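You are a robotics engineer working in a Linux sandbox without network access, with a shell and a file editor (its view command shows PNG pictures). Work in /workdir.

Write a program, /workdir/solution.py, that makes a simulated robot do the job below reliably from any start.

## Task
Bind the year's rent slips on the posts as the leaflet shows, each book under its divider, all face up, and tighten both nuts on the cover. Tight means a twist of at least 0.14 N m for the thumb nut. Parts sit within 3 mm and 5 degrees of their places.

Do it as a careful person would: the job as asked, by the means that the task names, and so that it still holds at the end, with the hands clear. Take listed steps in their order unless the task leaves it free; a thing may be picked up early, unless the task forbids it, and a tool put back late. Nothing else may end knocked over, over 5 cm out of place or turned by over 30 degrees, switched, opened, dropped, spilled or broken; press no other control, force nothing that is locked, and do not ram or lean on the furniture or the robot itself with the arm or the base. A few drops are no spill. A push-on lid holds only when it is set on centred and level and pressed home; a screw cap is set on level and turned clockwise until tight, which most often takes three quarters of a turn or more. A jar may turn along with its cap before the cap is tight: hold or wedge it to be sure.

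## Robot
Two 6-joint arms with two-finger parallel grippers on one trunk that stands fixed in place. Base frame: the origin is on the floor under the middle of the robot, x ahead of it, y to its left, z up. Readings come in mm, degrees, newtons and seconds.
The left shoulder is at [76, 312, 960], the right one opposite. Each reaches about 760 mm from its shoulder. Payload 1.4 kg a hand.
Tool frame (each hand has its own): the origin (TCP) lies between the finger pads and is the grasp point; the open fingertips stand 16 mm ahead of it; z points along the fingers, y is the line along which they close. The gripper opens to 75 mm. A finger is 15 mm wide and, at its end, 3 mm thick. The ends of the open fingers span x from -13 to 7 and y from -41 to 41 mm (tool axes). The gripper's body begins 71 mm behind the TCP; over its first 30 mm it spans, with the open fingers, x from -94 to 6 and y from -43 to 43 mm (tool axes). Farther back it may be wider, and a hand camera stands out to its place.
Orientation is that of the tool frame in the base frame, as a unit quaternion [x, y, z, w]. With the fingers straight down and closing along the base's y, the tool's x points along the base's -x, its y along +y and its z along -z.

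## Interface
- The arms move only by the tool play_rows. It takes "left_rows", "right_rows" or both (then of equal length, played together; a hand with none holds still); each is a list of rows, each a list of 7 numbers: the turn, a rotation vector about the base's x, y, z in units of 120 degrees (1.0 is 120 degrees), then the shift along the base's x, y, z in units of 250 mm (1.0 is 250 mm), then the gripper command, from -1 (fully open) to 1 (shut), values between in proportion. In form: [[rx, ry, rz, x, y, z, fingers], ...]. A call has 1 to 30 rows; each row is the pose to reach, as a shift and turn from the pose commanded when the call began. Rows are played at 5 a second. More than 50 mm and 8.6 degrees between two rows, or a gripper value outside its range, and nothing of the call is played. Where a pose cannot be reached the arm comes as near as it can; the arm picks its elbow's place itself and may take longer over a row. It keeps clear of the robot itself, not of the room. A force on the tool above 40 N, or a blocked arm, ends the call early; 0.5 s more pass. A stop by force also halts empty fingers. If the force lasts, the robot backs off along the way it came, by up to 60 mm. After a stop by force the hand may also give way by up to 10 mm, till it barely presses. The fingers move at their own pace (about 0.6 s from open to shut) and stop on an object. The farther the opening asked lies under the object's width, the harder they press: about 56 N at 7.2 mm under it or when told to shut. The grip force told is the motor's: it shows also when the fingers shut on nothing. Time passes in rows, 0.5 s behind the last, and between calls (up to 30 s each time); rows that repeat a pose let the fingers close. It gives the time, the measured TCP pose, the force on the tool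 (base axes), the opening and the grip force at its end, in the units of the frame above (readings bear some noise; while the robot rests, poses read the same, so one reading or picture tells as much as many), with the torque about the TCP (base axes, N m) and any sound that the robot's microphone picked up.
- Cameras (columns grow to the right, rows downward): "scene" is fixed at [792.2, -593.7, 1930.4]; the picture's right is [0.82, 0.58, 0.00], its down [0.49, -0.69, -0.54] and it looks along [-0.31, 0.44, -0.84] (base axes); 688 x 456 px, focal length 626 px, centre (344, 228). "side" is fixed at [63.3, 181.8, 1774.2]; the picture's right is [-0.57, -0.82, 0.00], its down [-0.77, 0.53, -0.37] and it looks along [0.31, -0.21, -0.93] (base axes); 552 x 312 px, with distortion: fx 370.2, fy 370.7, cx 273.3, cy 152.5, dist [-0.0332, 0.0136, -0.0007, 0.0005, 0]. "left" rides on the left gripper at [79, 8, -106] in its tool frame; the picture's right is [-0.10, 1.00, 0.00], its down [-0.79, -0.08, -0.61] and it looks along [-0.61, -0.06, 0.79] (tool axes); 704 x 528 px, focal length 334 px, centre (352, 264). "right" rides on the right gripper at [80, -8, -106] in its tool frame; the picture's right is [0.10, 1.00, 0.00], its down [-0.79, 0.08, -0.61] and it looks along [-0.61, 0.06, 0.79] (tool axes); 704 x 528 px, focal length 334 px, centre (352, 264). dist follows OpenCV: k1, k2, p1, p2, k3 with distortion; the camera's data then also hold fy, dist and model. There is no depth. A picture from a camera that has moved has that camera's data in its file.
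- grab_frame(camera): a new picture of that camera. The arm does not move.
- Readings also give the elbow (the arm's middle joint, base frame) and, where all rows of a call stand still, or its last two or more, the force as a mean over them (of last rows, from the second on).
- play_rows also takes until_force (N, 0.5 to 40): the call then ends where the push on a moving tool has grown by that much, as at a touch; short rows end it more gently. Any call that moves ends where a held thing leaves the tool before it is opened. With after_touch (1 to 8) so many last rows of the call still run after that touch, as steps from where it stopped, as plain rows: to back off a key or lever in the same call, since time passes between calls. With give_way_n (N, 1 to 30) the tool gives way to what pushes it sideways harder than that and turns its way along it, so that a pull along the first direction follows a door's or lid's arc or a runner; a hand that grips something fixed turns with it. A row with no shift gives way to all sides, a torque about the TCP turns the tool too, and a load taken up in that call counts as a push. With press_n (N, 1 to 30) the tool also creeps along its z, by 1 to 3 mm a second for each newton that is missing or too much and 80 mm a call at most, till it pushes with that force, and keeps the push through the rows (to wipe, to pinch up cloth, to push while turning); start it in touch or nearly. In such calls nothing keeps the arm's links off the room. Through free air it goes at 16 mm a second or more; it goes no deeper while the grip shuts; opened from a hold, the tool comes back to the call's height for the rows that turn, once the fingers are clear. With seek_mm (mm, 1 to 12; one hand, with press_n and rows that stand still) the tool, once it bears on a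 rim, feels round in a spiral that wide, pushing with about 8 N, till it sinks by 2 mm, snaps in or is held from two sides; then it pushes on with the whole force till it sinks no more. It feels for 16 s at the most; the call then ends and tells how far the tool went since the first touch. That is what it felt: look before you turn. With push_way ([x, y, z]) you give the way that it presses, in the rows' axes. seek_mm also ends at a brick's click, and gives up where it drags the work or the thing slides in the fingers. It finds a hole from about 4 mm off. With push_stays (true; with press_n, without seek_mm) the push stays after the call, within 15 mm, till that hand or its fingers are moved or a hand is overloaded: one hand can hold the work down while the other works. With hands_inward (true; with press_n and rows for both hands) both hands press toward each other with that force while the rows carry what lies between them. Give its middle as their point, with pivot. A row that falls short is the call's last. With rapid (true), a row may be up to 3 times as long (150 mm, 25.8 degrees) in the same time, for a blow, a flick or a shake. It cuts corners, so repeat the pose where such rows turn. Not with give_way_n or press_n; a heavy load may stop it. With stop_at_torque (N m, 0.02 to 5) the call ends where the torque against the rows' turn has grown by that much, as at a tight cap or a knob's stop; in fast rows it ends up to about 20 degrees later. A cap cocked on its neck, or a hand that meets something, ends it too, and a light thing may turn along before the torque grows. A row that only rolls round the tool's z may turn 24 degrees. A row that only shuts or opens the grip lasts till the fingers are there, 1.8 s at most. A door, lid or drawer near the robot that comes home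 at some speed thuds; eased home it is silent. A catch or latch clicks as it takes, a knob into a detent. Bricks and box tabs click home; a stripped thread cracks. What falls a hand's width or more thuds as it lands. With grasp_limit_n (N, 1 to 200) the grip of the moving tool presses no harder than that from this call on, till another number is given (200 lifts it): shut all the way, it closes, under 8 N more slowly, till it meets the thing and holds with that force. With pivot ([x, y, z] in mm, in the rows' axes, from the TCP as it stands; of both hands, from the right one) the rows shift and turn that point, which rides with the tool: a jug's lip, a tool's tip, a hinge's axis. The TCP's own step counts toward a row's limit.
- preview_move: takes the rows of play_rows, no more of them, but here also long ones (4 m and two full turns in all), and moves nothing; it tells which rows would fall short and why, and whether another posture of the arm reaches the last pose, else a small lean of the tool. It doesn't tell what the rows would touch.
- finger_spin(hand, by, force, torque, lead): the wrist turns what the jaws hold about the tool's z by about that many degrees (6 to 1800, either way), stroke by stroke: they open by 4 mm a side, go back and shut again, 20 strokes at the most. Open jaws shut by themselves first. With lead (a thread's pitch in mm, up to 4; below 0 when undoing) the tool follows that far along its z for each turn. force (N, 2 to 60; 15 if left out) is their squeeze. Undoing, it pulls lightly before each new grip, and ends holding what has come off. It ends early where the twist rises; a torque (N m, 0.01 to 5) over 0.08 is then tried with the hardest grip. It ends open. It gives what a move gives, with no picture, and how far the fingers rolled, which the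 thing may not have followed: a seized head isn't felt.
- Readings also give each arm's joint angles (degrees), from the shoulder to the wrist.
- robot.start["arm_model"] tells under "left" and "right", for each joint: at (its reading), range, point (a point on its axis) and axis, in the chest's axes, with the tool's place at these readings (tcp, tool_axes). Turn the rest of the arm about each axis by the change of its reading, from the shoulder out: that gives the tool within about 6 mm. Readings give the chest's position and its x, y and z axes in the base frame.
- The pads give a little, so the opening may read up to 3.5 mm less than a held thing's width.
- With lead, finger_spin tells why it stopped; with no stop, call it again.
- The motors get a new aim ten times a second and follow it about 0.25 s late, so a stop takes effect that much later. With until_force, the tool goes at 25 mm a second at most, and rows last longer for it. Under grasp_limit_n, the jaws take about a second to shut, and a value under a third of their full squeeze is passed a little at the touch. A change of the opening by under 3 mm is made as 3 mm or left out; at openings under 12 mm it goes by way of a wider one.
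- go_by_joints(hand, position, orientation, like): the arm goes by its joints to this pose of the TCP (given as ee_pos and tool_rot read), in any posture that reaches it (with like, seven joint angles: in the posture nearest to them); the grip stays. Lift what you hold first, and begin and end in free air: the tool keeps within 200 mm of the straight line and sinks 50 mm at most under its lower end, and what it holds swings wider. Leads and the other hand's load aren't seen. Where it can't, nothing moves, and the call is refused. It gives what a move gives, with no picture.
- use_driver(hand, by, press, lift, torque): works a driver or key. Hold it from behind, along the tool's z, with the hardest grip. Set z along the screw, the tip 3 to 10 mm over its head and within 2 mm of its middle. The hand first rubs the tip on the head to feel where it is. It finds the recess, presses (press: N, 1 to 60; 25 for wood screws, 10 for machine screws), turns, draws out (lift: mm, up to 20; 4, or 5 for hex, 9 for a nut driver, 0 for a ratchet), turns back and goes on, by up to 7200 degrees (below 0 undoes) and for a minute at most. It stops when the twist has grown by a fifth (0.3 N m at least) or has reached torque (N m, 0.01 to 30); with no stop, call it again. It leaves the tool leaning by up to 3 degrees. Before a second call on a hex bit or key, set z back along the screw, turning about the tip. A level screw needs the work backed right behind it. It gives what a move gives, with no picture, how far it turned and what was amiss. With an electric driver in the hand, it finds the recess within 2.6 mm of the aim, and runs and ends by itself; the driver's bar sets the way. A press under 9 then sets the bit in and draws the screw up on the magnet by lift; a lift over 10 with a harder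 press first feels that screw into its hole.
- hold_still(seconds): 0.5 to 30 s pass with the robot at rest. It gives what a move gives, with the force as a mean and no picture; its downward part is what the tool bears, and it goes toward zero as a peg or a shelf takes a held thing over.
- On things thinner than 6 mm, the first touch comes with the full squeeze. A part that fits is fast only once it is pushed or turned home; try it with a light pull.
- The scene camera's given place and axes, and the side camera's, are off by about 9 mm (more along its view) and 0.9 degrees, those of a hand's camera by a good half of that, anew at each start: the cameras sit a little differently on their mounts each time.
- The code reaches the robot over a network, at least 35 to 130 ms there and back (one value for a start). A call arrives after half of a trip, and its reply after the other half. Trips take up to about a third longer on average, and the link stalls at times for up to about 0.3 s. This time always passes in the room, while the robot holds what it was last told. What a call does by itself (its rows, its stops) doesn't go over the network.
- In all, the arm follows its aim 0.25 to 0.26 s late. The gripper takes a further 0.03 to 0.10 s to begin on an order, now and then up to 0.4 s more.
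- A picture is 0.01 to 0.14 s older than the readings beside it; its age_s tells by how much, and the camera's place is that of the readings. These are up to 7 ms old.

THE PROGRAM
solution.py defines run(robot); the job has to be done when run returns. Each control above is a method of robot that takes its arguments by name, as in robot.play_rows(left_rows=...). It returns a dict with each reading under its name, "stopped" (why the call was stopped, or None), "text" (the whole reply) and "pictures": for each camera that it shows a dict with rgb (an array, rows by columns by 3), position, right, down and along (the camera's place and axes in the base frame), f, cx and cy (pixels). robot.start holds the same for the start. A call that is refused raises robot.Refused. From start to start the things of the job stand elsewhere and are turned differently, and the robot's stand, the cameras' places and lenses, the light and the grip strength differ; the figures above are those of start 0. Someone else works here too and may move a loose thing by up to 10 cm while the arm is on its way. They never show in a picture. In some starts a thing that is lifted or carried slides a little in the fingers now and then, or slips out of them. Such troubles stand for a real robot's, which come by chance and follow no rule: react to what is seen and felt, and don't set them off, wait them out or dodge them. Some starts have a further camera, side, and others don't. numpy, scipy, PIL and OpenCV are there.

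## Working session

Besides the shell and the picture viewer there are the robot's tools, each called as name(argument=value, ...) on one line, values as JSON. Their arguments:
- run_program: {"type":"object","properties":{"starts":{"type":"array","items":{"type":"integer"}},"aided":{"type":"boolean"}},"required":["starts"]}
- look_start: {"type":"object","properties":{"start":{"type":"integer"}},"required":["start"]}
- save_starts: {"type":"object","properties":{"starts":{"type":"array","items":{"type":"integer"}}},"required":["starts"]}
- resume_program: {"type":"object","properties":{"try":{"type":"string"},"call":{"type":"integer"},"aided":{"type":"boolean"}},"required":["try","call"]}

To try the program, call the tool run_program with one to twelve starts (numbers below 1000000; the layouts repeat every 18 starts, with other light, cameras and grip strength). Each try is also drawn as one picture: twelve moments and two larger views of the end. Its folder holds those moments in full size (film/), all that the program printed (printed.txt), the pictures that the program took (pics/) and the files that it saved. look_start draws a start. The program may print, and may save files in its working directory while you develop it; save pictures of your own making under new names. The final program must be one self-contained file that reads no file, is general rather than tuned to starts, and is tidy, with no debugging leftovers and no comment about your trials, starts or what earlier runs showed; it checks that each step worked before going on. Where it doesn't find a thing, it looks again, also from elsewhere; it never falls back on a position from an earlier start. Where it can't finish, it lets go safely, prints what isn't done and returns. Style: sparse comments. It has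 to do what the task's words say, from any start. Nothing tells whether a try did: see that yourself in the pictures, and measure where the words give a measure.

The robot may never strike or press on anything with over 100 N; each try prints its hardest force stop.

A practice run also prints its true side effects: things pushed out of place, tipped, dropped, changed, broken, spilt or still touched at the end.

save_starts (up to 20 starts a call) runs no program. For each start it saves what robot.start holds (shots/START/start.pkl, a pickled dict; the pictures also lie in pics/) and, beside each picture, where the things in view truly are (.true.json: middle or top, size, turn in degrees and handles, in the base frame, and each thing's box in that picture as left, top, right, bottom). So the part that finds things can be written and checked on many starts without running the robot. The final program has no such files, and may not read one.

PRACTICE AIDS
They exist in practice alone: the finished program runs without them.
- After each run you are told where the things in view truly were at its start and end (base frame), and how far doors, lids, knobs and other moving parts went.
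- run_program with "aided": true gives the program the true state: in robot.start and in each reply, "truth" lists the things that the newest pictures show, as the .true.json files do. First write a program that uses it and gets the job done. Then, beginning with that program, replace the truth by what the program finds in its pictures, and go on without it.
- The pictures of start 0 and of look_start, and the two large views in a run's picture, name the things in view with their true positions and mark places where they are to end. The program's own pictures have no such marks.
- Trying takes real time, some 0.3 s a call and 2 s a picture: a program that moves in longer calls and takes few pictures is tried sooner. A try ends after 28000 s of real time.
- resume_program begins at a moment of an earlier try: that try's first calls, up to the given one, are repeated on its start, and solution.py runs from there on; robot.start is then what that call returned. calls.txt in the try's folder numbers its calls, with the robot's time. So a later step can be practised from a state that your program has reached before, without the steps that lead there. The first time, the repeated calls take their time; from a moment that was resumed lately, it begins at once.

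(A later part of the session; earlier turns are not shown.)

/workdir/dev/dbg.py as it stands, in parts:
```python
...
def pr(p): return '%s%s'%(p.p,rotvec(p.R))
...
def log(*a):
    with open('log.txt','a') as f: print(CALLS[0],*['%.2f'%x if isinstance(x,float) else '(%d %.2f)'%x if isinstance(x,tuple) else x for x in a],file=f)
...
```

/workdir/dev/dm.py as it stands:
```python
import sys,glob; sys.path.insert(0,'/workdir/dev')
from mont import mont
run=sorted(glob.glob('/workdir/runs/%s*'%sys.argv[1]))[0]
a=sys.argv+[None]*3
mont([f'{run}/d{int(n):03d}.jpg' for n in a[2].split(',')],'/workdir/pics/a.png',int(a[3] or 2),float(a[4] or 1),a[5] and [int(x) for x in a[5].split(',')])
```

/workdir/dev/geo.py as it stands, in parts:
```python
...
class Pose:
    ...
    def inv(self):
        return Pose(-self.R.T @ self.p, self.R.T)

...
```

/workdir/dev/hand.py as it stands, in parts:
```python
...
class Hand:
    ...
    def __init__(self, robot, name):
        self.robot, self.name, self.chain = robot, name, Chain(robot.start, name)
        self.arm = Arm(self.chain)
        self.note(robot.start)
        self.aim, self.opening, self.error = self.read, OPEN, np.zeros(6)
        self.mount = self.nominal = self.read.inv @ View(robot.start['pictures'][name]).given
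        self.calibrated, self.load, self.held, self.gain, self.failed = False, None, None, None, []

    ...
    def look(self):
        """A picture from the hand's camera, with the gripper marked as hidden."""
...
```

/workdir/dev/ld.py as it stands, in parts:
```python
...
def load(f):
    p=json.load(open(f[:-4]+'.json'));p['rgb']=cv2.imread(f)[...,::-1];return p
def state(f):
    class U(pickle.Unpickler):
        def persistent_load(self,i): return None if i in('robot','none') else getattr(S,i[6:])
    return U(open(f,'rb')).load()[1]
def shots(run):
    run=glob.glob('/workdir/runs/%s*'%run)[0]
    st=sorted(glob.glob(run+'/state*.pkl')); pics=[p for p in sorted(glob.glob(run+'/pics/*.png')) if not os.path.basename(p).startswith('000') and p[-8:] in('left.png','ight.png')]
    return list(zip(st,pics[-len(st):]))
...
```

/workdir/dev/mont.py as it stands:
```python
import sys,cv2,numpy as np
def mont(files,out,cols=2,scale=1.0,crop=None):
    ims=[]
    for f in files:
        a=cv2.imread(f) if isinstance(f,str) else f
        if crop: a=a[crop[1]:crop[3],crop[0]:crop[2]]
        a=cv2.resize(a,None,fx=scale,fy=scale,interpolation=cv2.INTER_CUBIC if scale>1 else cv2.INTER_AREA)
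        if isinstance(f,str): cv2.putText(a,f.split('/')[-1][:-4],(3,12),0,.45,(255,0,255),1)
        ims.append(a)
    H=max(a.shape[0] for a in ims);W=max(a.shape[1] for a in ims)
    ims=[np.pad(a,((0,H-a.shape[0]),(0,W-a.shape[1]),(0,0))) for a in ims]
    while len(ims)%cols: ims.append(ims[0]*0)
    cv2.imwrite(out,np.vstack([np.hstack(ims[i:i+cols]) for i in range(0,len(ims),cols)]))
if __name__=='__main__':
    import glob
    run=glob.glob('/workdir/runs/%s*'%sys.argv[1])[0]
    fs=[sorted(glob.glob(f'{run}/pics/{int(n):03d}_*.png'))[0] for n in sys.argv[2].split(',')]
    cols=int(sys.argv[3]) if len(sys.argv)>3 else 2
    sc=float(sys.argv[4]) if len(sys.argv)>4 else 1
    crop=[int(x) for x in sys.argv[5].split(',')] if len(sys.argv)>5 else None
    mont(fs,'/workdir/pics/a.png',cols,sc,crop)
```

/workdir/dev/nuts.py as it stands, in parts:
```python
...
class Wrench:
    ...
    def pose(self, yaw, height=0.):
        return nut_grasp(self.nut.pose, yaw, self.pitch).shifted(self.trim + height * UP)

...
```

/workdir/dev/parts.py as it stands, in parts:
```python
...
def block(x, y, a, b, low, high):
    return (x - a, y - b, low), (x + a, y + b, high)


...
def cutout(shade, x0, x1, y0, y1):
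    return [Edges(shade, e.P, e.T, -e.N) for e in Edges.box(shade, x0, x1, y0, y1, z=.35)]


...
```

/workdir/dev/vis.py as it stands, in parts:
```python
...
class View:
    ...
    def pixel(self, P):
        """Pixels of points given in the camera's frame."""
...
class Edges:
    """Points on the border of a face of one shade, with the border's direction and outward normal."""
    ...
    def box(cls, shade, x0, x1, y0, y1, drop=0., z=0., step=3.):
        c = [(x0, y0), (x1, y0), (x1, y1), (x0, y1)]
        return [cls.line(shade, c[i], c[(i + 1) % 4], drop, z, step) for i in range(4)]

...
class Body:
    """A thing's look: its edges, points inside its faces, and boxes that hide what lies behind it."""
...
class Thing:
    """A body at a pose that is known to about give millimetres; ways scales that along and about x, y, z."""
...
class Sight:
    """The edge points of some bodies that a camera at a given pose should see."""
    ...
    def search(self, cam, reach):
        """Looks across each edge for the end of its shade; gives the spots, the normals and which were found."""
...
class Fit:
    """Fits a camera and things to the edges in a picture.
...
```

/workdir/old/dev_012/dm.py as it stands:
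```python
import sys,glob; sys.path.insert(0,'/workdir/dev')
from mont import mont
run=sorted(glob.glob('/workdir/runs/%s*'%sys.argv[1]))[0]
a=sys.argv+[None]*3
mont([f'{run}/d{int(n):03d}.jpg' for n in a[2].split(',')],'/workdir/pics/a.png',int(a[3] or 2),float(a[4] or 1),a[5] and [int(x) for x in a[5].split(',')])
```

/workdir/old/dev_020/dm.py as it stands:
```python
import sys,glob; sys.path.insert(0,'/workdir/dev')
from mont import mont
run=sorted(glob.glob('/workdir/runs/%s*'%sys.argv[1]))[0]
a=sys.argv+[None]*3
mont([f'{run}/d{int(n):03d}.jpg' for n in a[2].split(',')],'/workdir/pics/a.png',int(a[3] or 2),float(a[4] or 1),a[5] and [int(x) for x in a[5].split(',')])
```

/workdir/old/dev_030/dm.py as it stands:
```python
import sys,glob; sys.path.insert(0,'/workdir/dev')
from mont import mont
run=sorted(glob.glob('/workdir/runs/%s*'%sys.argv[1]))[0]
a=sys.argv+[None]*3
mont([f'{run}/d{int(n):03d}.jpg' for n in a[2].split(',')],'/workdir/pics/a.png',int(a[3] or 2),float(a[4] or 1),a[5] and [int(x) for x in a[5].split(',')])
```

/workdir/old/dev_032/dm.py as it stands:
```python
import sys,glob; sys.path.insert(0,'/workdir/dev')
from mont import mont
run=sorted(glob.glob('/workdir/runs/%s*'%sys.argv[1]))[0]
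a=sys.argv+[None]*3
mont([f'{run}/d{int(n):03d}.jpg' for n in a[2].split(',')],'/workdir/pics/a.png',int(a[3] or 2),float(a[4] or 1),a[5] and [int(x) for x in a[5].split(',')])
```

```bash
cd /workdir && python3 dev/dm.py 032_start8 461,467,469,472,544,553 3 .75; awk '$1>=459 && $1<=474' runs/032_start8/log.txt | cut -c1-170
```

```text
459 SAVED t=682
461   see n=157 sh=0.78 err=[-1.2  1.7 -3.4 -0.1 -0.4 -0.2] 
461 inspect nut 61.35211 [-182.8   82.3   -9.8][ -0.5 -40.9   1. ] 40.91
461 shift 41.11 right [ 322.3   13.7  751.3][ -1.3 170.    0.1] [ 391.5 -145.9  745. ] 24.91
463   see n=557 sh=0.90 err=[-1.9  0.1 -1.6 -0.4 -0.4  0.3] 
463 over nut (63 0.93) [ 1.3  1.5 -4.2]
465   see n=244 sh=0.75 err=[-1.2 -0.4 -0.7 -0.5 -0.2  0.1] 
465 over nut (60 0.94) [ 0.7  1.3 -2.2]
467   see n=213 sh=0.73 err=[-0.1 -1.  -0.5 -0.4  0.  -0.1] 
467 pick nut [ 2.  -0.4] 5.41 True (66 1.00)
469   see n=235 sh=0.74 err=[ 0.5 -1.4 -0.7 -0.4 -0.1 -0.1] 
469 pick nut [-0.1  2.1] 8.32 True (66 0.97)
472   see n=295 sh=0.85 err=[-1.4  1.1 -0.  -0.2 -0.5 -0.1] 
472 inspect nut 54.914288 [-187.2   79.5    6.3][  6.3 -37.5 -15.3] 37.92
472 nut 36.31 right [ 5.1 -0.2  6.7][-175.1    4.2   38.8]
474   see n=442 sh=0.79 err=[-0.9 -0.9 -1.8 -0.5 -0.2  0. ] 
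474 over nut (32 0.52) [-2.8  0.4  0. ]
```

View /workdir/pics/a.png

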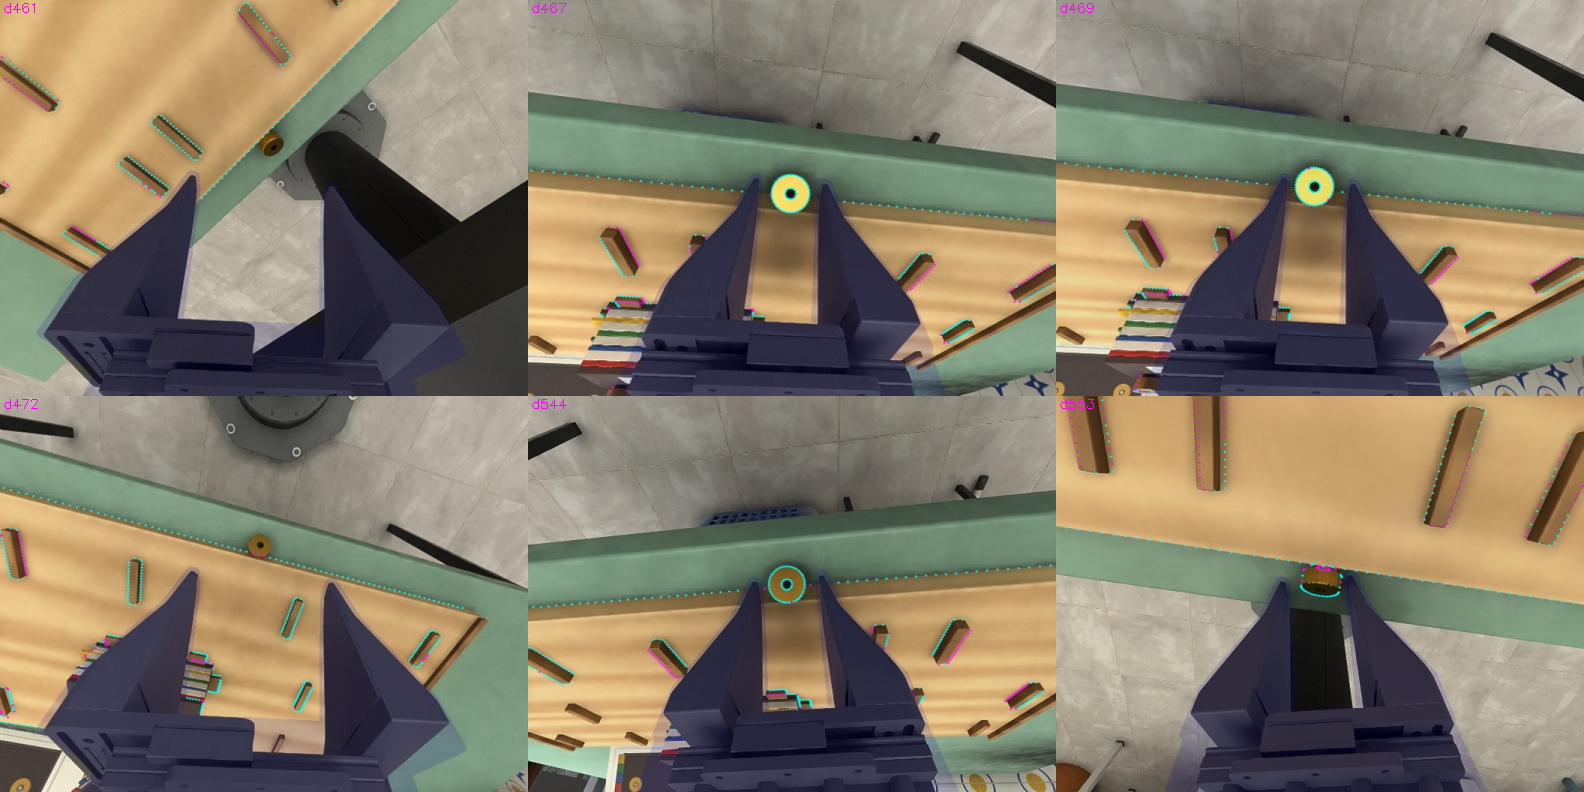

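```bash
cd /workdir && awk '$1>=10 && $1<=99' runs/032_start8/log.txt | cut -c1-170 | head -90; cat dev/sum.py; cat dev/ed.py
```

```text
10   see n=1260 sh=0.94 err=[ 0. -0. -0.  0. -0.  0.] 
10 yellow book 79.84 left [-0.  22.1  4.6][110.4 110.4 -29.6] None
11 AIM [-0.   1.5 -1.5  0.7 -0.4 -0.5]
13   see n=914 sh=0.80 err=[-0.   0.3  0.9 -0.2  0.  -0.1] 
13 over yellow book (210 1.00) [ 0.9  1.   0. ]
15   see n=471 sh=0.92 err=[ 0.6  1.2  1.2 -0.1  0.1 -0. ] 
15 over yellow book (204 0.97) [ 1.7  1.7  0. ]
17   see n=248 sh=0.86 err=[ 0.6  1.2  1.3 -0.3  0.  -0.1] 
17 pick yellow book [-1.1 -0.1] 0.41 False (162 0.93)
20   see n=168 sh=0.79 err=[ 0.2  2.   0.1 -0.1  0.1 -0. ] held 0.89 [-17.7   0.   12.2][-110.8 -110.3   30.3]
22   see n=654 sh=0.84 err=[ 0.   1.1 -1.1  0.4 -0.  -0.2] held 0.92 [-17.3   0.1  11.7][-110.8 -110.3   30.2]
24   see n=582 sh=0.80 err=[ 0.3  1.1 -0.7  0.4 -0.1 -0.1] held 0.93 [-17.4   0.   11.9][-110.7 -110.2   30. ]
24 z 5 [-1.7  1.5  1.3 -1.9  1.5  2.1] [ 0.6  0.6  0.2]
26   see n=580 sh=0.79 err=[ 0.2  1.1 -0.3  0.4 -0.1 -0.1] held 0.93 [-17.6   0.1  11.9][-110.8 -110.3   30. ]
26 z 5 [ 1.5  0.   4.1  1.3  0.   3.6] [-0.3 -0.2  0.1]
28   see n=594 sh=0.79 err=[ 0.3  1.  -0.5  0.4 -0.1 -0.1] held 0.93 [-17.4   0.1  11.8][-110.8 -110.2   30. ]
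28 z 5 [-0.8 -0.3  6.3 -0.5 -0.3  6.6] [ 0.2 -0.1 -0.2]
30   see n=578 sh=0.82 err=[ 0.2  1.1 -0.2  0.4 -0.1 -0.1] held 0.92 [-17.4   0.   11.7][-110.7 -110.3   30.3]
30 z -9 [ 0.8 -1.4  0.3  1.1 -1.4  0.3] [-0.  -0.7 -0.2]
33   see n=609 sh=0.83 err=[ 0.2  1.1 -0.6  0.4 -0.1 -0.1] held 0.92 [-17.4   0.1  11.7][-110.7 -110.4   30.4]
33 z 5 [ 0.2  0.5  4.   0.4  0.5  3.9] [-0.1 -0.3 -0.1]
35   see n=591 sh=0.84 err=[ 0.2  1.3 -0.3  0.4 -0.1 -0.1] held 0.92 [-17.4   0.   11.8][-110.6 -110.2   30.7]
35 z -6 [ 1.9 -0.6  0.4  2.  -0.6  0.4] [-0.1 -0.9 -0.1]
38   see n=622 sh=0.82 err=[ 0.2  1.1 -0.4  0.4 -0.1 -0.1] held 0.92 [-17.3   0.   11.7][-110.5 -110.2   30.7]
38 z 5 [ 1.1 -0.7  6.3  1.2 -0.7  6.7] [ 0.3 -0.2 -0. ]
40   see n=590 sh=0.84 err=[ 0.1  0.9 -0.3  0.4 -0.1 -0.1] held 0.93 [-17.5   0.   11.9][-110.6 -110.3   30.6]
40 z -9 [ 1.7 -1.4  0.3  1.7 -1.4  0.2] [-0.1 -0.6 -0. ]
43   see n=629 sh=0.83 err=[ 0.1  0.9 -0.4  0.4 -0.1 -0.1] held 0.92 [-17.4   0.   11.7][-110.6 -110.3   30.8]
43 z 5 [-0.2  0.1  5.4 -0.   0.1  5.6] [ 0.2 -0.3 -0.1]
45   see n=562 sh=0.80 err=[-0.   1.1 -0.2  0.4 -0.1 -0.1] held 0.93 [-17.5   0.   11.7][-110.7 -110.4   30.5]
45 z -8 [-0.2  0.4 -0.4 -0.1  0.4 -0.5] [-0.  -0.4 -0.1]
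48   see n=566 sh=0.79 err=[ 0.   1.  -0.6  0.4 -0.1 -0.1] held 0.91 [-17.3   0.   11.7][-110.6 -110.4   30.6]
48 z 5 [-2.2  1.5  3.1 -2.2  1.5  3.3] [ 0.2  0.4 -0.1]
50   see n=587 sh=0.81 err=[ 0.   1.1 -0.4  0.4 -0.1 -0.1] held 0.93 [-17.5   0.   11.6][-110.7 -110.4   30.5]
50 z 5 [-0.8  0.6  3.9 -0.9  0.6  3.5] [-0.2 -0.   0.1]
52   see n=570 sh=0.82 err=[-0.1  1.  -0.2  0.4 -0.1 -0.1] held 0.92 [-17.5   0.   11.6][-110.8 -110.6   30.3]
52 z -6 [ 0.1  0.7 -0.5 -0.2  0.7 -1.2] [-0.5 -0.4  0.2]
55   see n=589 sh=0.79 err=[ 0.5  1.1 -0.5  0.4 -0.  -0.2] held 0.93 [-17.5   0.   11.5][-110.8 -110.6   30.3]
55 z 5 [-0.7  0.1  4.3 -0.7  0.1  4.3] [-0.1  0.3  0. ]
57   see n=619 sh=0.82 err=[ 0.5  1.1 -0.6  0.4 -0.  -0.1] held 0.93 [-17.5   0.   11.5][-110.8 -110.6   30.3]
57 z 5 [ 2.1 -0.   5.8  2.  -0.   5.4] [-0.3 -0.4  0.1]
59   see n=585 sh=0.78 err=[ 0.5  1.2 -0.3  0.4 -0.1 -0.2] held 0.93 [-17.5   0.   11.5][-110.8 -110.6   30.4]
59 z 5 [ 0.2 -1.8  7.4  0.3 -1.8  7.1] [-0.2 -0.3 -0.1]
61   see n=545 sh=0.77 err=[ 0.3  1.  -0.3  0.4 -0.1 -0.2] held 0.93 [-17.6   0.   11.7][-110.6 -110.4   30.7]
61 z -9 [ 1.6 -3.   0.3  1.6 -3.   0.2] [-0.1 -0.8 -0. ]
64   see n=608 sh=0.80 err=[ 0.3  0.9 -0.4  0.4 -0.1 -0.1] held 0.92 [-17.4   0.   11.6][-110.5 -110.4   30.8]
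64 z 5 [ 0.8  0.   5.   1.   0.   5.8] [ 0.6 -0.1 -0.1]
66   see n=572 sh=0.81 err=[ 0.3  1.2 -0.2  0.3 -0.1 -0.1] held 0.92 [-17.5  -0.   11.6][-110.6 -110.5   30.6]
66 z -8 [ 1.6 -1.8  0.3  1.8 -1.8  0.3] [-0.  -0.5 -0.1]
69   see n=568 sh=0.78 err=[ 0.3  1.1 -0.4  0.4 -0.1 -0.1] held 0.93 [-17.5   0.   11.5][-110.6 -110.5   30.6]
69 z 5 [-1.   0.8  4.  -0.9  0.8  3.9] [-0.   0.1 -0.1]
71   see n=588 sh=0.80 err=[ 0.1  0.9 -0.5  0.4 -0.1 -0.1] held 0.93 [-17.5   0.   11.5][-110.6 -110.5   30.6]
71 z 5 [-0.3  1.   4.7 -0.4  1.   4.6] [-0.1  0.1  0. ]
73   see n=572 sh=0.81 err=[ 0.2  1.1 -0.3  0.4 -0.1 -0.1] held 0.91 [-17.4  -0.   11.6][-110.4 -110.4   31. ]
73 z -7 [ 1.6 -0.2  0.1  1.6 -0.2  0.1] [ 0.  -0.5  0. ]
76   see n=602 sh=0.80 err=[ 0.2  1.1 -0.4  0.4 -0.1 -0.1] held 0.92 [-17.4  -0.   11.6][-110.4 -110.4   31. ]
76 z 5 [-0.1  0.3  4.2 -0.1  0.3  4.7] [ 0.3 -0.2 -0. ]
78   see n=584 sh=0.80 err=[ 0.2  1.2 -0.6  0.4 -0.1 -0.1] held 0.92 [-17.3  -0.   11.6][-110.3 -110.3   31.1]
78 z 5 [-1.2 -1.1  5.  -0.9 -1.1  5.5] [ 0.3  0.2 -0.2]
80   see n=565 sh=0.80 err=[ 0.1  1.1 -0.2  0.4 -0.1 -0.1] held 0.91 [-17.4  -0.   11.6][-110.3 -110.3   31.1]
80 z -7 [ 0.6 -2.3  0.2  0.8 -2.3  0.2] [ 0.  -0.2 -0.2]
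83   see n=602 sh=0.80 err=[ 0.2  1.  -0.5  0.4 -0.1 -0.1] held 0.93 [-17.4  -0.   11.5][-110.3 -110.3   31.2]
83 z 5 [ 2.1  1.   5.5  1.6  1.   5.5] [-0.  -0.4  0.3]
85   see n=586 sh=0.83 err=[ 0.1  1.3 -0.1  0.4 -0.1 -0.1] held 0.92 [-17.4  -0.   11.7][-110.1 -110.2   31.5]
85 z -8 [ 3.5  0.2  0.2  3.   0.2  0.3] [ 0.1 -0.9  0.3]
88   see n=590 sh=0.80 err=[ 0.2  1.  -0.4  0.4 -0.1 -0.1] held 0.92 [-17.4  -0.   11.5][-110.2 -110.2   31.4]
88 z 5 [-0.5  0.5  6.  -0.2  0.5  6.4] [ 0.3  0.1 -0.2]
90   see n=597 sh=0.82 err=[ 0.   0.9 -0.6  0.4 -0.1 -0.1] held 0.91 [-17.2  -0.   11.5][-110.  -110.2   31.6]
90 z 5 [ 0.4  1.3  3.2  0.5  1.3  3.4] [ 0.1  0.1 -0.1]
92   see n=542 sh=0.82 err=[-0.   1.1 -0.3  0.4 -0.1 -0.1] held 0.92 [-17.3  -0.1  11.6][-110.  -110.2   31.5]
92 z -5 [-1.   2.1 -6.9 -0.8  2.1 -6.8] [ 0.1  0.2 -0.2]
96   see n=242 sh=0.79 err=[ 0.6  2.  -0.8  0.4 -0.  -0.1] held 0.88 [-17.7  -0.   11.9][-110.2 -110.2   31.4]
96 z -47 [  0.1   2.6 -47.5  -0.    2.6 -47.4] [ 0.1  0.   0.1]
99   see n=1050 sh=0.91 err=[ 0.1  0.3 -1.1  0.3  0.  -0.1] 
99 placed yellow book (205 0.99) [ 0.3  1.6  0.8][-0.1 -0.3 -0. ] 1.90
99 SAVED t=135
99 yellow divider 23.93 right [ 0.  -2.5  6.9][-122.  -122.   -10.7] None
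import sys,glob,re
for pat in sys.argv[1:]:
  for run in sorted(glob.glob('/workdir/runs/%s*'%pat)):
    print('==',run.split('/')[-1]); line=''; z=0; d=0; pk=0
    def flush():
        global line,z,d,pk
        if line: print(line+(' | picks %d'%pk if pk>1 else '')+(' | looks %d downs %d'%(z,d) if z else ''))
        line='';z=d=pk=0
    try: L=open(run+'/log.txt').read().split('\n')
    except OSError: continue
    takes=0
    for l in L:
        w=l.split()
        if len(w)<2 or w[1]=='see': continue
        if re.match(r'\d+ (\w+ )?(book|divider|cover|nut|shift) [\d.]+ (left|right)',l): flush(); line=re.sub(r'\s+',' ',l)
        elif w[1]=='z':
            if w[2]=='5': z+=1
            else: d+=1
        elif w[1]=='pick': pk+=1
        elif w[1]=='take': takes+=1
        elif w[1]=='SAVED': line+=' '+w[2]+(' takes %d'%takes if takes else ''); takes=0; flush()
        elif w[1]=='placed': line+=' off '+w[-1]
        elif w[1] in('over','turn','TEXT') or int(w[0])<4 or 'torque grew' in l: pass
        elif w[1]=='AIM': line+=' AIM'
        elif w[1]=='STOP' and 'orque' not in l and len(l)<12: line+=' S'
        else: line+=' {'+re.sub(r'\s+',' ',l)[:90]+'}'
    flush()
def sub(f,a,b):
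    s=open(f).read(); assert s.count(a)==1,(f,a,s.count(a)); open(f,'w').write(s.replace(a,b))
def between(f,a,b,new):
    s=open(f).read(); assert s.count(a)==1,(f,a,s.count(a)); i=s.index(a); j=s.index(b,i) if b else len(s); open(f,'w').write(s[:i]+new+s[j:])
```

```bash
cd /workdir && cat > dev/t33.py <<'E'
import sys,glob,re,numpy as np
from scipy.spatial.transform import Rotation as Rot
np.set_printoptions(precision=1,suppress=True,linewidth=200,sign=' ')
num=lambda s:np.array([float(x) for x in re.findall(r'-?\d+\.?\d*',s)])
for pat in sys.argv[1:]:
  for run in sorted(glob.glob('/workdir/runs/%s*'%pat)):
    try: L=open(run+'/log.txt').read().split('\n')
    except OSError: continue
    print('==',run[-12:]); cur=None
    for l in L:
        m=re.match(r'\d+ ((?:\w+ )?(?:book|divider|cover)) [\d.]+ (left|right) \[.*?\]\[(.*?)\]',l)
        if m:
            R=Rot.from_rotvec(num(m[3]),degrees=True).as_matrix(); cur=dict(n=m[1],h=m[2],side=np.sign(-R[1,0]),pitch=np.degrees(np.arcsin(R[2,0])),z=[])
        w=l.split()
        if cur and len(w)>2 and w[1]=='z':
            v=num(l.split('[')[1]); cur['z'].append((int(w[2]),(v[:3]+v[3:6])/2))
        if cur and len(w)>2 and w[1]=='placed':
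            z=cur['z']; downs=[i for i,(h,v) in enumerate(z) if h!=5 and h>-14]
            if downs:
              i=downs[-1]
              print('%-15s %-5s side %2d pitch %3d downs %2d looks %2d hover'%(cur['n'],cur['h'],cur['side'],round(cur['pitch']),len(downs),sum(h==5 for h,_ in z)),z[i-1][1][:2],'in',z[i][1][:2],'y*side %.1f'%(z[i][1][1]*cur['side']),'end',z[-1][1][:2])
            cur=None
E
python3 dev/t33.py 01[5-9] 02 03
```

```text
== s/018_start0
yellow book     left  side  1 pitch  15 downs  1 looks  3 hover [ 0.3 -0.1] in [-0.5 -0.2] y*side -0.2 end [-0.9 -0.4]
yellow divider  left  side -1 pitch -25 downs  1 looks  2 hover [-0.2 -0.8] in [ 0.  -0.5] y*side 0.5 end [-0.5  0. ]
green book      left  side  1 pitch  15 downs  2 looks  3 hover [-0.6  0.4] in [-0.7  0.5] y*side 0.5 end [-0.9  0.4]
green divider   right side  1 pitch -25 downs  1 looks  3 hover [-0.4 -0. ] in [-1.  -0.5] y*side -0.5 end [-0.7 -0.4]
blue book       right side  1 pitch -25 downs  1 looks  2 hover [-0.8  0.1] in [-1.1 -0.5] y*side -0.5 end [-0.3 -0.2]
blue divider    left  side  1 pitch  15 downs  2 looks  4 hover [-1.1  0.3] in [-0.6 -0.2] y*side -0.2 end [-0.2 -0.3]
red book        right side  1 pitch -25 downs  1 looks  2 hover [-0.1  0.5] in [-0.6 -0.2] y*side -0.2 end [-0.3 -0.3]
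red divider     left  side  1 pitch  15 downs  2 looks  2 hover [ 0.7  0.3] in [ 0.2  0.6] y*side 0.6 end [ 0.2  0.6]
cover           left  side  1 pitch  15 downs  2 looks  3 hover [ 0.2 -0.8] in [-0.1 -0.7] y*side -0.7 end [-0.1 -0.7]
== s/019_start1
yellow book     left  side -1 pitch -35 downs  7 looks 14 hover [ 0.2  1.4] in [-0.6  2.2] y*side -2.2 end [-0.1  1.4]
yellow divider  left  side -1 pitch -35 downs  1 looks  3 hover [-0.2 -0.5] in [-0.3 -0.7] y*side 0.7 end [ 0.  0.]
green book      left  side  1 pitch  20 downs  1 looks  2 hover [ 0.6  0.3] in [-0.2  0.1] y*side 0.1 end [ 0.2  0.3]
green divider   left  side  1 pitch  20 downs  3 looks  2 hover [ 1.4 -0.8] in [ 0.2 -0.1] y*side -0.1 end [-1.1  0.3]
blue book       left  side -1 pitch -30 downs  4 looks  6 hover [-0.2  0.2] in [-0.6  0.5] y*side -0.5 end [-0.2  0.4]
blue divider    left  side  1 pitch  20 downs  1 looks  1 hover [-0.1  0.6] in [-0.1  0.4] y*side 0.4 end [-0.6  0.2]
red book        left  side  1 pitch  20 downs  3 looks  3 hover [ 1.1 -1.1] in [ 0.9 -0.6] y*side -0.6 end [-0.6  0. ]
red divider     left  side  1 pitch  20 downs  2 looks  3 hover [ 0.1 -0.3] in [ 0.8 -0.7] y*side -0.7 end [ 0.8 -0.7]
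cover           left  side  1 pitch  20 downs  2 looks  2 hover [ 0.2 -0.1] in [ 0.2 -0.1] y*side -0.1 end [ 0.2 -0.1]
== s/019_start3
yellow book     right side -1 pitch  -5 downs  1 looks  2 hover [ 0.2 -0.5] in [-0.2 -0.5] y*side 0.5 end [-0.4 -0.3]
yellow divider  right side -1 pitch  -5 downs  2 looks  4 hover [-1.2 -0.3] in [-0.6 -0. ] y*side 0.0 end [-0.2 -0.3]
green book      right side  1 pitch -10 downs  2 looks  5 hover [ 0.5 -0.4] in [-0.6 -0.4] y*side -0.4 end [-1.1 -0.7]
green divider   right side  1 pitch  -5 downs  3 looks  8 hover [-0.2 -0.8] in [-0.2 -0.1] y*side -0.1 end [ 0.3  1. ]
blue book       right side -1 pitch  -5 downs  1 looks  4 hover [-0.1  0. ] in [-0.   0.6] y*side -0.6 end [ 0.   0.7]
blue divider    right side  1 pitch -30 downs  1 looks  2 hover [ 0.  -0.8] in [-0.3  0.4] y*side 0.4 end [ 0.8  0.9]
red book        right side -1 pitch  -5 downs  1 looks  3 hover [-0.6 -0. ] in [ 0.3  0.3] y*side -0.3 end [-0.2  0.2]
red divider     right side  1 pitch -20 downs  2 looks  2 hover [-0.6 -0. ] in [-0.6  0.1] y*side 0.1 end [-0.6  0.1]
cover           right side -1 pitch  -5 downs  3 looks  5 hover [-0.2 -0.1] in [-0.2 -0.1] y*side 0.1 end [-0.2 -0.1]
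== s/019_start9
yellow book     right side -1 pitch  -5 downs  1 looks  2 hover [ 0.1 -0.2] in [ 0.1 -0.3] y*side 0.3 end [-0.4  0.1]
yellow divider  right side -1 pitch  -5 downs  3 looks  2 hover [ 0.9  0.3] in [-0.6 -0.1] y*side 0.1 end [-1.1 -0.7]
green book      right side -1 pitch  -5 downs  1 looks  3 hover [-0.1  0.5] in [-0.5  0.5] y*side -0.5 end [-0.9  0.4]
green divider   right side -1 pitch  -5 downs  1 looks  3 hover [-0.6 -0.5] in [-0.4 -0.2] y*side 0.2 end [-0.8 -0.1]
blue book       right side -1 pitch  -5 downs  1 looks  2 hover [-0.1 -0.7] in [ 0.5 -0.1] y*side 0.1 end [ 0.3 -0.1]
blue divider    right side  1 pitch -20 downs  1 looks  2 hover [ 0.2 -0.4] in [-0.4 -0.5] y*side -0.5 end [-0.6 -0.2]
red book        right side -1 pitch  -5 downs  1 looks  4 hover [-0.2 -0.3] in [ 0.3 -0.2] y*side 0.2 end [-0.4 -0.1]
red divider     right side  1 pitch  -5 downs  2 looks  2 hover [-0.2  0.5] in [ 0.1  0.6] y*side 0.6 end [ 0.1  0.6]
cover           right side -1 pitch   5 downs  2 looks  2 hover [ 0.9 -0.2] in [ 0.9 -0.2] y*side 0.2 end [ 0.9 -0.2]
== /020_start17
== s/020_start5
== s/020_start8
== /021_start17
yellow book     left  side -1 pitch -15 downs  1 looks  2 hover [ 0.2  0.6] in [ 0.5  0.3] y*side -0.3 end [-0.7  1.2]
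yellow divider  left  side -1 pitch -20 downs  1 looks  4 hover [-0.4  0. ] in [-0.1 -0.1] y*side 0.1 end [-0.2  0.3]
green book      left  side -1 pitch -15 downs  1 looks  2 hover [-0.5 -0.7] in [-0.3 -0.1] y*side 0.1 end [-0.6  0.3]
green divider   right side  1 pitch -20 downs  2 looks  8 hover [ 0.2  0.3] in [ 0.1  0.2] y*side 0.2 end [-0.5  0. ]
blue book       left  side -1 pitch -15 downs  1 looks  4 hover [-0.4  0.3] in [-0.5  0.4] y*side -0.4 end [ 0.9 -0.3]
blue divider    left  side -1 pitch -15 downs  1 looks  1 hover [-0.2  1. ] in [-0.4  0.7] y*side -0.7 end [-0.4  0.1]
red book        right side  1 pitch -20 downs  5 looks  5 hover [ 0.8 -0.1] in [-0.5 -0.5] y*side -0.5 end [-1.  -0.5]
red divider     left  side -1 pitch -15 downs  2 looks  3 hover [-0.8  0.3] in [-0.7  0.2] y*side -0.2 end [-0.7  0.2]
cover           left  side -1 pitch -20 downs  2 looks  4 hover [-0.2 -0.6] in [-0.1 -0.6] y*side 0.6 end [-0.1 -0.6]
== s/021_start5
yellow book     left  side -1 pitch -20 downs  3 looks  7 hover [ 0.8  0.6] in [ 0.1  1.3] y*side -1.3 end [ 0.1  1.5]
yellow divider  right side  1 pitch  -5 downs  1 looks 16 hover [-0.5 -0.2] in [-0.6  0.2] y*side 0.2 end [-0.8 -0.4]
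green book      right side  1 pitch  -5 downs  1 looks  3 hover [-0.5 -0.1] in [-0.6 -0.2] y*side -0.2 end [-0.1 -0.1]
green divider   right side  1 pitch  -5 downs  1 looks  3 hover [ 0.2  0.5] in [ 0.2  0.9] y*side 0.9 end [ 0.2  0.8]
blue book       right side  1 pitch  -5 downs  2 looks  2 hover [ 0.6  0.4] in [ 0.5  0.3] y*side 0.3 end [-0.8 -0.9]
blue divider    left  side -1 pitch -20 downs  3 looks 12 hover [ 0.1 -1.8] in [ 0.5 -2.1] y*side 2.1 end [ 0.8 -2.2]
red book        right side  1 pitch  -5 downs  3 looks  2 hover [ 0.7  0.4] in [ 0.5  0.2] y*side 0.2 end [-1.1 -1. ]
red divider     right side  1 pitch -20 downs  2 looks  2 hover [ 0.1 -0. ] in [-0.6  0.3] y*side 0.3 end [-0.6  0.3]
cover           left  side -1 pitch -25 downs  2 looks  3 hover [-0.1  0.1] in [-0.1  0.1] y*side -0.1 end [-0.1  0.1]
== s/021_start8
yellow book     left  side -1 pitch -30 downs 10 looks  6 hover [-0.1  0.5] in [-0.2  0.1] y*side -0.1 end [-0.2  0.1]
yellow divider  right side -1 pitch  15 downs  1 looks  1 hover [-0.6 -0.2] in [ 0.1 -0. ] y*side 0.0 end [-0.9 -0.2]
green book      right side  1 pitch -20 downs  2 looks  6 hover [-0.3  0.1] in [-0.2 -0.3] y*side -0.3 end [-0.5 -0.6]
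green divider   right side -1 pitch  15 downs  1 looks  1 hover [-0.3 -0.4] in [-0.6  0.2] y*side -0.2 end [-1.   0.3]
blue book       right side -1 pitch  10 downs  3 looks  3 hover [ 0.9  0.6] in [ 0.5  0.7] y*side -0.7 end [-0.6  0.7]
blue divider    right side -1 pitch  10 downs  1 looks  1 hover [-0.3 -0.7] in [ 0.2  0.4] y*side -0.4 end [ 0.3  0.6]
red book        right side -1 pitch  10 downs  1 looks  2 hover [ 0.6 -0.3] in [ 0.2  0.6] y*side -0.6 end [-0.   0.7]
red divider     right side  1 pitch -25 downs  2 looks  3 hover [-0.1  0.9] in [ 0.2  1.1] y*side 1.1 end [ 0.2  1.1]
cover           right side -1 pitch  10 downs  2 looks  2 hover [ 0.3 -0.2] in [ 0.2 -0.3] y*side 0.3 end [ 0.2 -0.3]
== s/022_start5
== s/023_start0
== s/024_start5
yellow book     left  side -1 pitch -20 downs  1 looks  2 hover [-0.8  0.4] in [-0.8  0.4] y*side -0.4 end [-0.6  0.6]
yellow divider  right side  1 pitch  -5 downs  2 looks  6 hover [-0.9  0.4] in [-1.2  0. ] y*side 0.0 end [-0.5  0.6]
green book      right side  1 pitch -10 downs  1 looks  2 hover [-0.2 -0.1] in [ 0.   0.1] y*side 0.1 end [-0.9 -0.2]
green divider   right side  1 pitch  -5 downs  2 looks  4 hover [ 0.6  0.2] in [ 0.2  0.5] y*side 0.5 end [-0.8 -0. ]
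blue book       right side  1 pitch  -5 downs  4 looks  3 hover [ 0.7  0.4] in [ 0.4  0.1] y*side 0.1 end [-1.1 -0.8]
blue divider    left  side -1 pitch -20 downs  1 looks  3 hover [-0.3  0. ] in [-0.3  0. ] y*side -0.0 end [-1.   0.6]
red book        right side  1 pitch  -5 downs  1 looks  2 hover [-0.1 -0.1] in [-0.2 -0.2] y*side -0.2 end [ 0.3 -0.1]
red divider     right side  1 pitch -20 downs  2 looks  3 hover [-0.8  0.2] in [-0.6  0.3] y*side 0.3 end [-0.6  0.3]
cover           left  side -1 pitch -25 downs  2 looks  2 hover [-0.1  0.2] in [-0.1  0.3] y*side -0.3 end [-0.1  0.3]
== s/026_start5
== s/028_start5
== s/029_start0
== s/030_start5
== s/031_start5
== /032_start17
yellow book     left  side -1 pitch -10 downs  1 looks  3 hover [-0.6 -0.6] in [-0.8 -0. ] y*side 0.0 end [ 0.1 -0.4]
yellow divider  left  side -1 pitch -20 downs  1 looks  3 hover [-0.4  0.2] in [-0.2 -0. ] y*side 0.0 end [-0.9  0.7]
green book      left  side -1 pitch -10 downs  1 looks  2 hover [-0.2 -0.3] in [-0.8  0.4] y*side -0.4 end [-0.7  0.6]
green divider   right side  1 pitch -20 downs  1 looks  3 hover [-0.5 -0.7] in [-0.6 -0.7] y*side -0.7 end [-0.5 -0.3]
blue book       left  side -1 pitch -15 downs  1 looks  5 hover [ 0.2  0.6] in [-0.1  0.8] y*side -0.8 end [ 0.2  0.6]
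blue divider    left  side -1 pitch -10 downs  1 looks  2 hover [ 0.2 -0.1] in [-0.3 -0.6] y*side 0.6 end [-0.  -0.8]
red book        right side  1 pitch -20 downs  3 looks  5 hover [ 0.6 -0.9] in [-0.8 -1.5] y*side -1.5 end [-0.4 -1.1]
red divider     left  side -1 pitch -10 downs  2 looks  1 hover [-1.  -0.1] in [-1.  0.] y*side -0.0 end [-1.  0.]
cover           left  side -1 pitch -20 downs  2 looks  1 hover [-0.8  0.1] in [-0.8  0.1] y*side -0.1 end [-0.8  0.1]
== s/032_start8
yellow book     left  side -1 pitch -30 downs 11 looks 19 hover [ 0.5  1.3] in [-0.9  2.1] y*side -2.1 end [ 0.1  2.6]
yellow divider  right side -1 pitch  10 downs  1 looks  2 hover [ 0.1  0. ] in [-0.4  0.1] y*side -0.1 end [-0.1  0.4]
green book      right side  1 pitch -20 downs  1 looks  2 hover [-0.3  0.1] in [-0.6 -0.4] y*side -0.4 end [-0.9 -0.2]
green divider   right side -1 pitch  10 downs  1 looks  3 hover [ 0.6 -0.7] in [ 0.2  0.5] y*side -0.5 end [ 0.6  0.9]
blue book       right side -1 pitch  10 downs  1 looks  3 hover [ 0.1  0.2] in [ 0.6  0.4] y*side -0.4 end [ 0.5  0.7]
blue divider    right side -1 pitch  10 downs  1 looks  3 hover [ 0.5 -0.8] in [-0.6  0. ] y*side -0.0 end [-0.5  0.1]
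red book        right side -1 pitch  10 downs  2 looks  3 hover [ 0.9  1.1] in [-0.2  0.4] y*side -0.4 end [-0.3  0.3]
red divider     right side  1 pitch -25 downs  2 looks  3 hover [-0.5  0. ] in [-0.6 -0.1] y*side -0.1 end [-0.6 -0.1]
cover           right side -1 pitch  10 downs  2 looks  2 hover [ 0.6  0.2] in [ 0.4  0.1] y*side -0.1 end [ 0.4  0.1]
```

```bash
cd /workdir && python3 dev/dm.py 032_start8 22,92 1 1.7 0,0,704,400
```

```text
(no output)
```

View /workdir/pics/a.png

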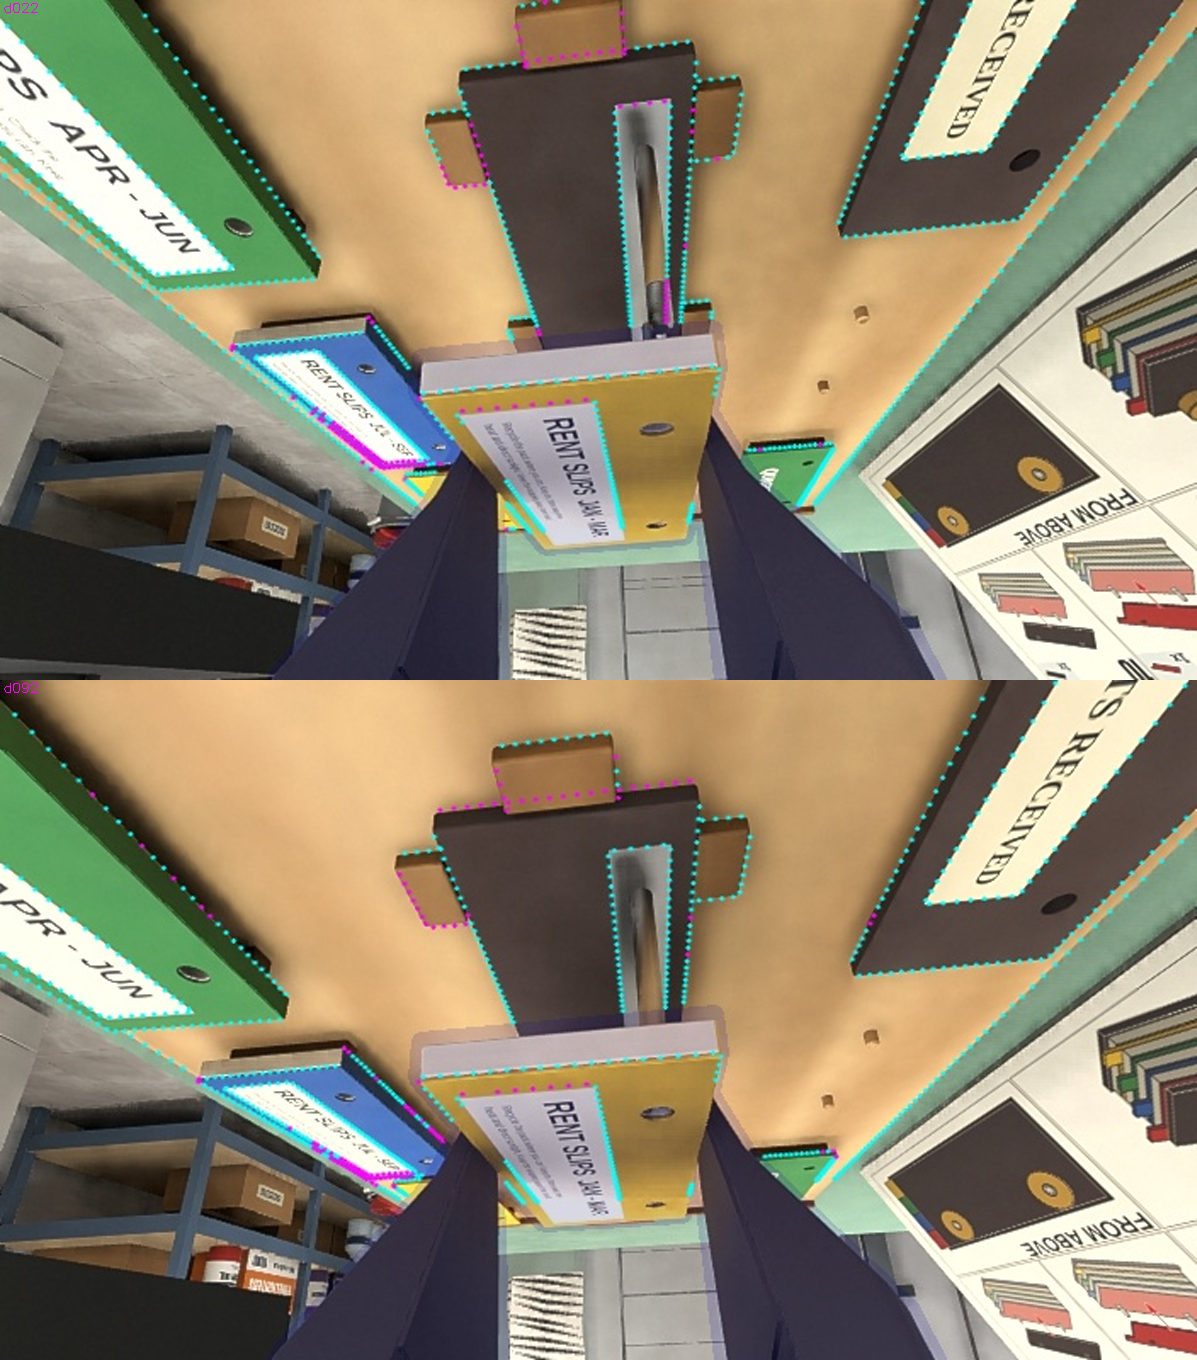

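```bash
cd /workdir && cat > dev/t34.py <<'E'
from ld import *
def book(shade,drop,lab=55.6,half=63.):
    x,y=27,half
    edges=Edges.box(shade,-x,x,-y,y,8.)
    for i in (0,2,3): edges[i].drop=0*edges[i].drop+drop
    edges+=cutout(shade,-22.3,4.3,-lab,lab)
    return Body(edges,[block(0,0,x,y,-8,0)])
for run in ('032_start8','032_start17'):
  last=None
  for s,p in shots(run):
    d=state(s); h=d.working
    if h is None or h.load is None or getattr(h.load,'kind','')!='book' or h.pose.p[2]<805 or h.load.name==last: continue
    last=h.load.name
    class R:
        def grab_frame(self,camera): return {'pictures':{camera:load(p)}}
    h.robot=R(); v=h.look()
    print(run,s[-7:-4],h.load.name,'pitch %.0f'%np.degrees(np.arcsin(h.held.inv.R[2,0])))
    for drop in (0,.4,.8,1.2,1.6):
        t=Thing('l',book(h.load.shade,drop),h.pose@h.held)
        f=Fit(v,h.camera,[t],(3,3,3,5,5,3),reaches=(7,3,2,2))
        sg=Sight(v,f.cam,[t.body],[f.poses[t]]); spot,n,found=sg.search(f.cam,3); m=((v.pixel(f.cam.inv(sg.P))-spot)*n).sum(1)[found]
        print('   ',drop,'%.2f rms %.2f'%(f.share,np.sqrt(np.mean(np.minimum(m**2,4)))),pr(t.pose.inv@f.poses[t]))
E
cd dev && time python3 t34.py
```

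```text
032_start8 022 yellow book pitch -30
    0 0.92 rms 0.61 [ 0.    0.02  0.  ][ 0. -0. -0.]
    0.4 0.99 rms 0.38 [ 0.   -0.76  0.01][-0.   -0.01  0.  ]
    0.8 0.99 rms 0.28 [-0.   -1.42 -0.01][ 0. -0. -0.]
    1.2 0.99 rms 0.35 [-0.02 -1.97 -0.  ][ 0.02 -0.15  0.  ]
    1.6 0.94 rms 0.54 [-0.01 -2.84  0.  ][-0.01 -0.04  0.01]
032_start8 135 green book pitch -20
    0 0.93 rms 0.30 [ 0.  0. -0.][ 0.  0.  0.]
    0.4 0.93 rms 0.27 [-0.    0.29 -0.03][-0.06  0.02  0.01]
    0.8 0.93 rms 0.31 [-0.02  0.55 -0.06][-0.1  -0.06  0.02]
    1.2 0.88 rms 0.46 [-0.01  0.91 -0.08][-0.15  0.05  0.02]
    1.6 0.89 rms 0.51 [-0.01  1.24 -0.11][-0.19  0.08  0.03]
032_start8 201 blue book pitch 10
    0 0.92 rms 0.41 [ 0.   -0.01 -0.  ][ 0.  0.  0.]
    0.4 0.92 rms 0.41 [ 0.   -0.01 -0.  ][ 0.  0.  0.]
    0.8 0.92 rms 0.41 [ 0.   -0.01 -0.  ][ 0.  0.  0.]
    1.2 0.92 rms 0.41 [ 0.   -0.01 -0.  ][ 0.  0.  0.]
    1.6 0.92 rms 0.41 [ 0.   -0.01 -0.  ][ 0.  0.  0.]
032_start8 283 red book pitch 10
    0 0.91 rms 0.39 [ 0. -0. -0.][ 0.  0.  0.]
    0.4 0.91 rms 0.39 [ 0. -0. -0.][ 0.  0.  0.]
    0.8 0.91 rms 0.39 [ 0. -0. -0.][ 0.  0.  0.]
    1.2 0.91 rms 0.39 [ 0. -0. -0.][ 0.  0.  0.]
    1.6 0.91 rms 0.39 [ 0. -0. -0.][ 0.  0.  0.]
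032_start17 021 yellow book pitch -10
    0 0.99 rms 0.31 [ 0.   -0.01 -0.01][-0.01  0.01 -0.  ]
    0.4 0.99 rms 0.31 [-0.01 -0.13 -0.03][ 0.04 -0.1  -0.01]
    0.8 0.99 rms 0.35 [-0.02 -0.32 -0.08][ 0.09 -0.08 -0.02]
    1.2 0.95 rms 0.44 [-0.01 -0.53 -0.12][ 0.15  0.01 -0.03]
    1.6 0.95 rms 0.52 [-0.01 -0.71 -0.16][ 0.2   0.07 -0.03]
032_start17 077 green book pitch -10
    0 1.00 rms 0.28 [ 0.  0.  0.][ 0.  0.  0.]
    0.4 1.00 rms 0.30 [-0.01 -0.15 -0.02][ 0.05 -0.08 -0.01]
    0.8 0.96 rms 0.37 [-0.01 -0.34 -0.04][ 0.12 -0.04 -0.02]
    1.2 0.95 rms 0.46 [-0.01 -0.53 -0.07][ 0.16  0.01 -0.03]
    1.6 0.95 rms 0.50 [-0.02 -0.71 -0.11][ 0.2   0.03 -0.03]
032_start17 127 blue book pitch -15
    0 1.00 rms 0.29 [ 0.  0.  0.][ 0. -0. -0.]
    0.4 1.00 rms 0.26 [-0.01 -0.19 -0.03][ 0.05 -0.06 -0.01]
    0.8 0.99 rms 0.31 [-0.02 -0.42 -0.05][ 0.1  -0.11 -0.02]
    1.2 0.95 rms 0.43 [-0.02 -0.7  -0.11][ 0.16  0.02 -0.03]
    1.6 0.95 rms 0.49 [-0.03 -0.96 -0.16][ 0.21  0.05 -0.03]
032_start17 179 red book pitch -20
    0 1.00 rms 0.26 [-0.  0. -0.][-0.  0.  0.]
    0.4 1.00 rms 0.23 [-0.02  0.21 -0.02][-0.06 -0.09  0.02]
    0.8 0.98 rms 0.31 [-0.03  0.48 -0.03][-0.12 -0.16  0.03]
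    1.2 0.94 rms 0.46 [-0.03  0.8  -0.09][-0.18 -0.06  0.05]
    1.6 0.94 rms 0.48 [-0.04  1.1  -0.13][-0.24 -0.04  0.06]
real	0m2.797s
user	0m1.767s
sys	0m0.336s
```

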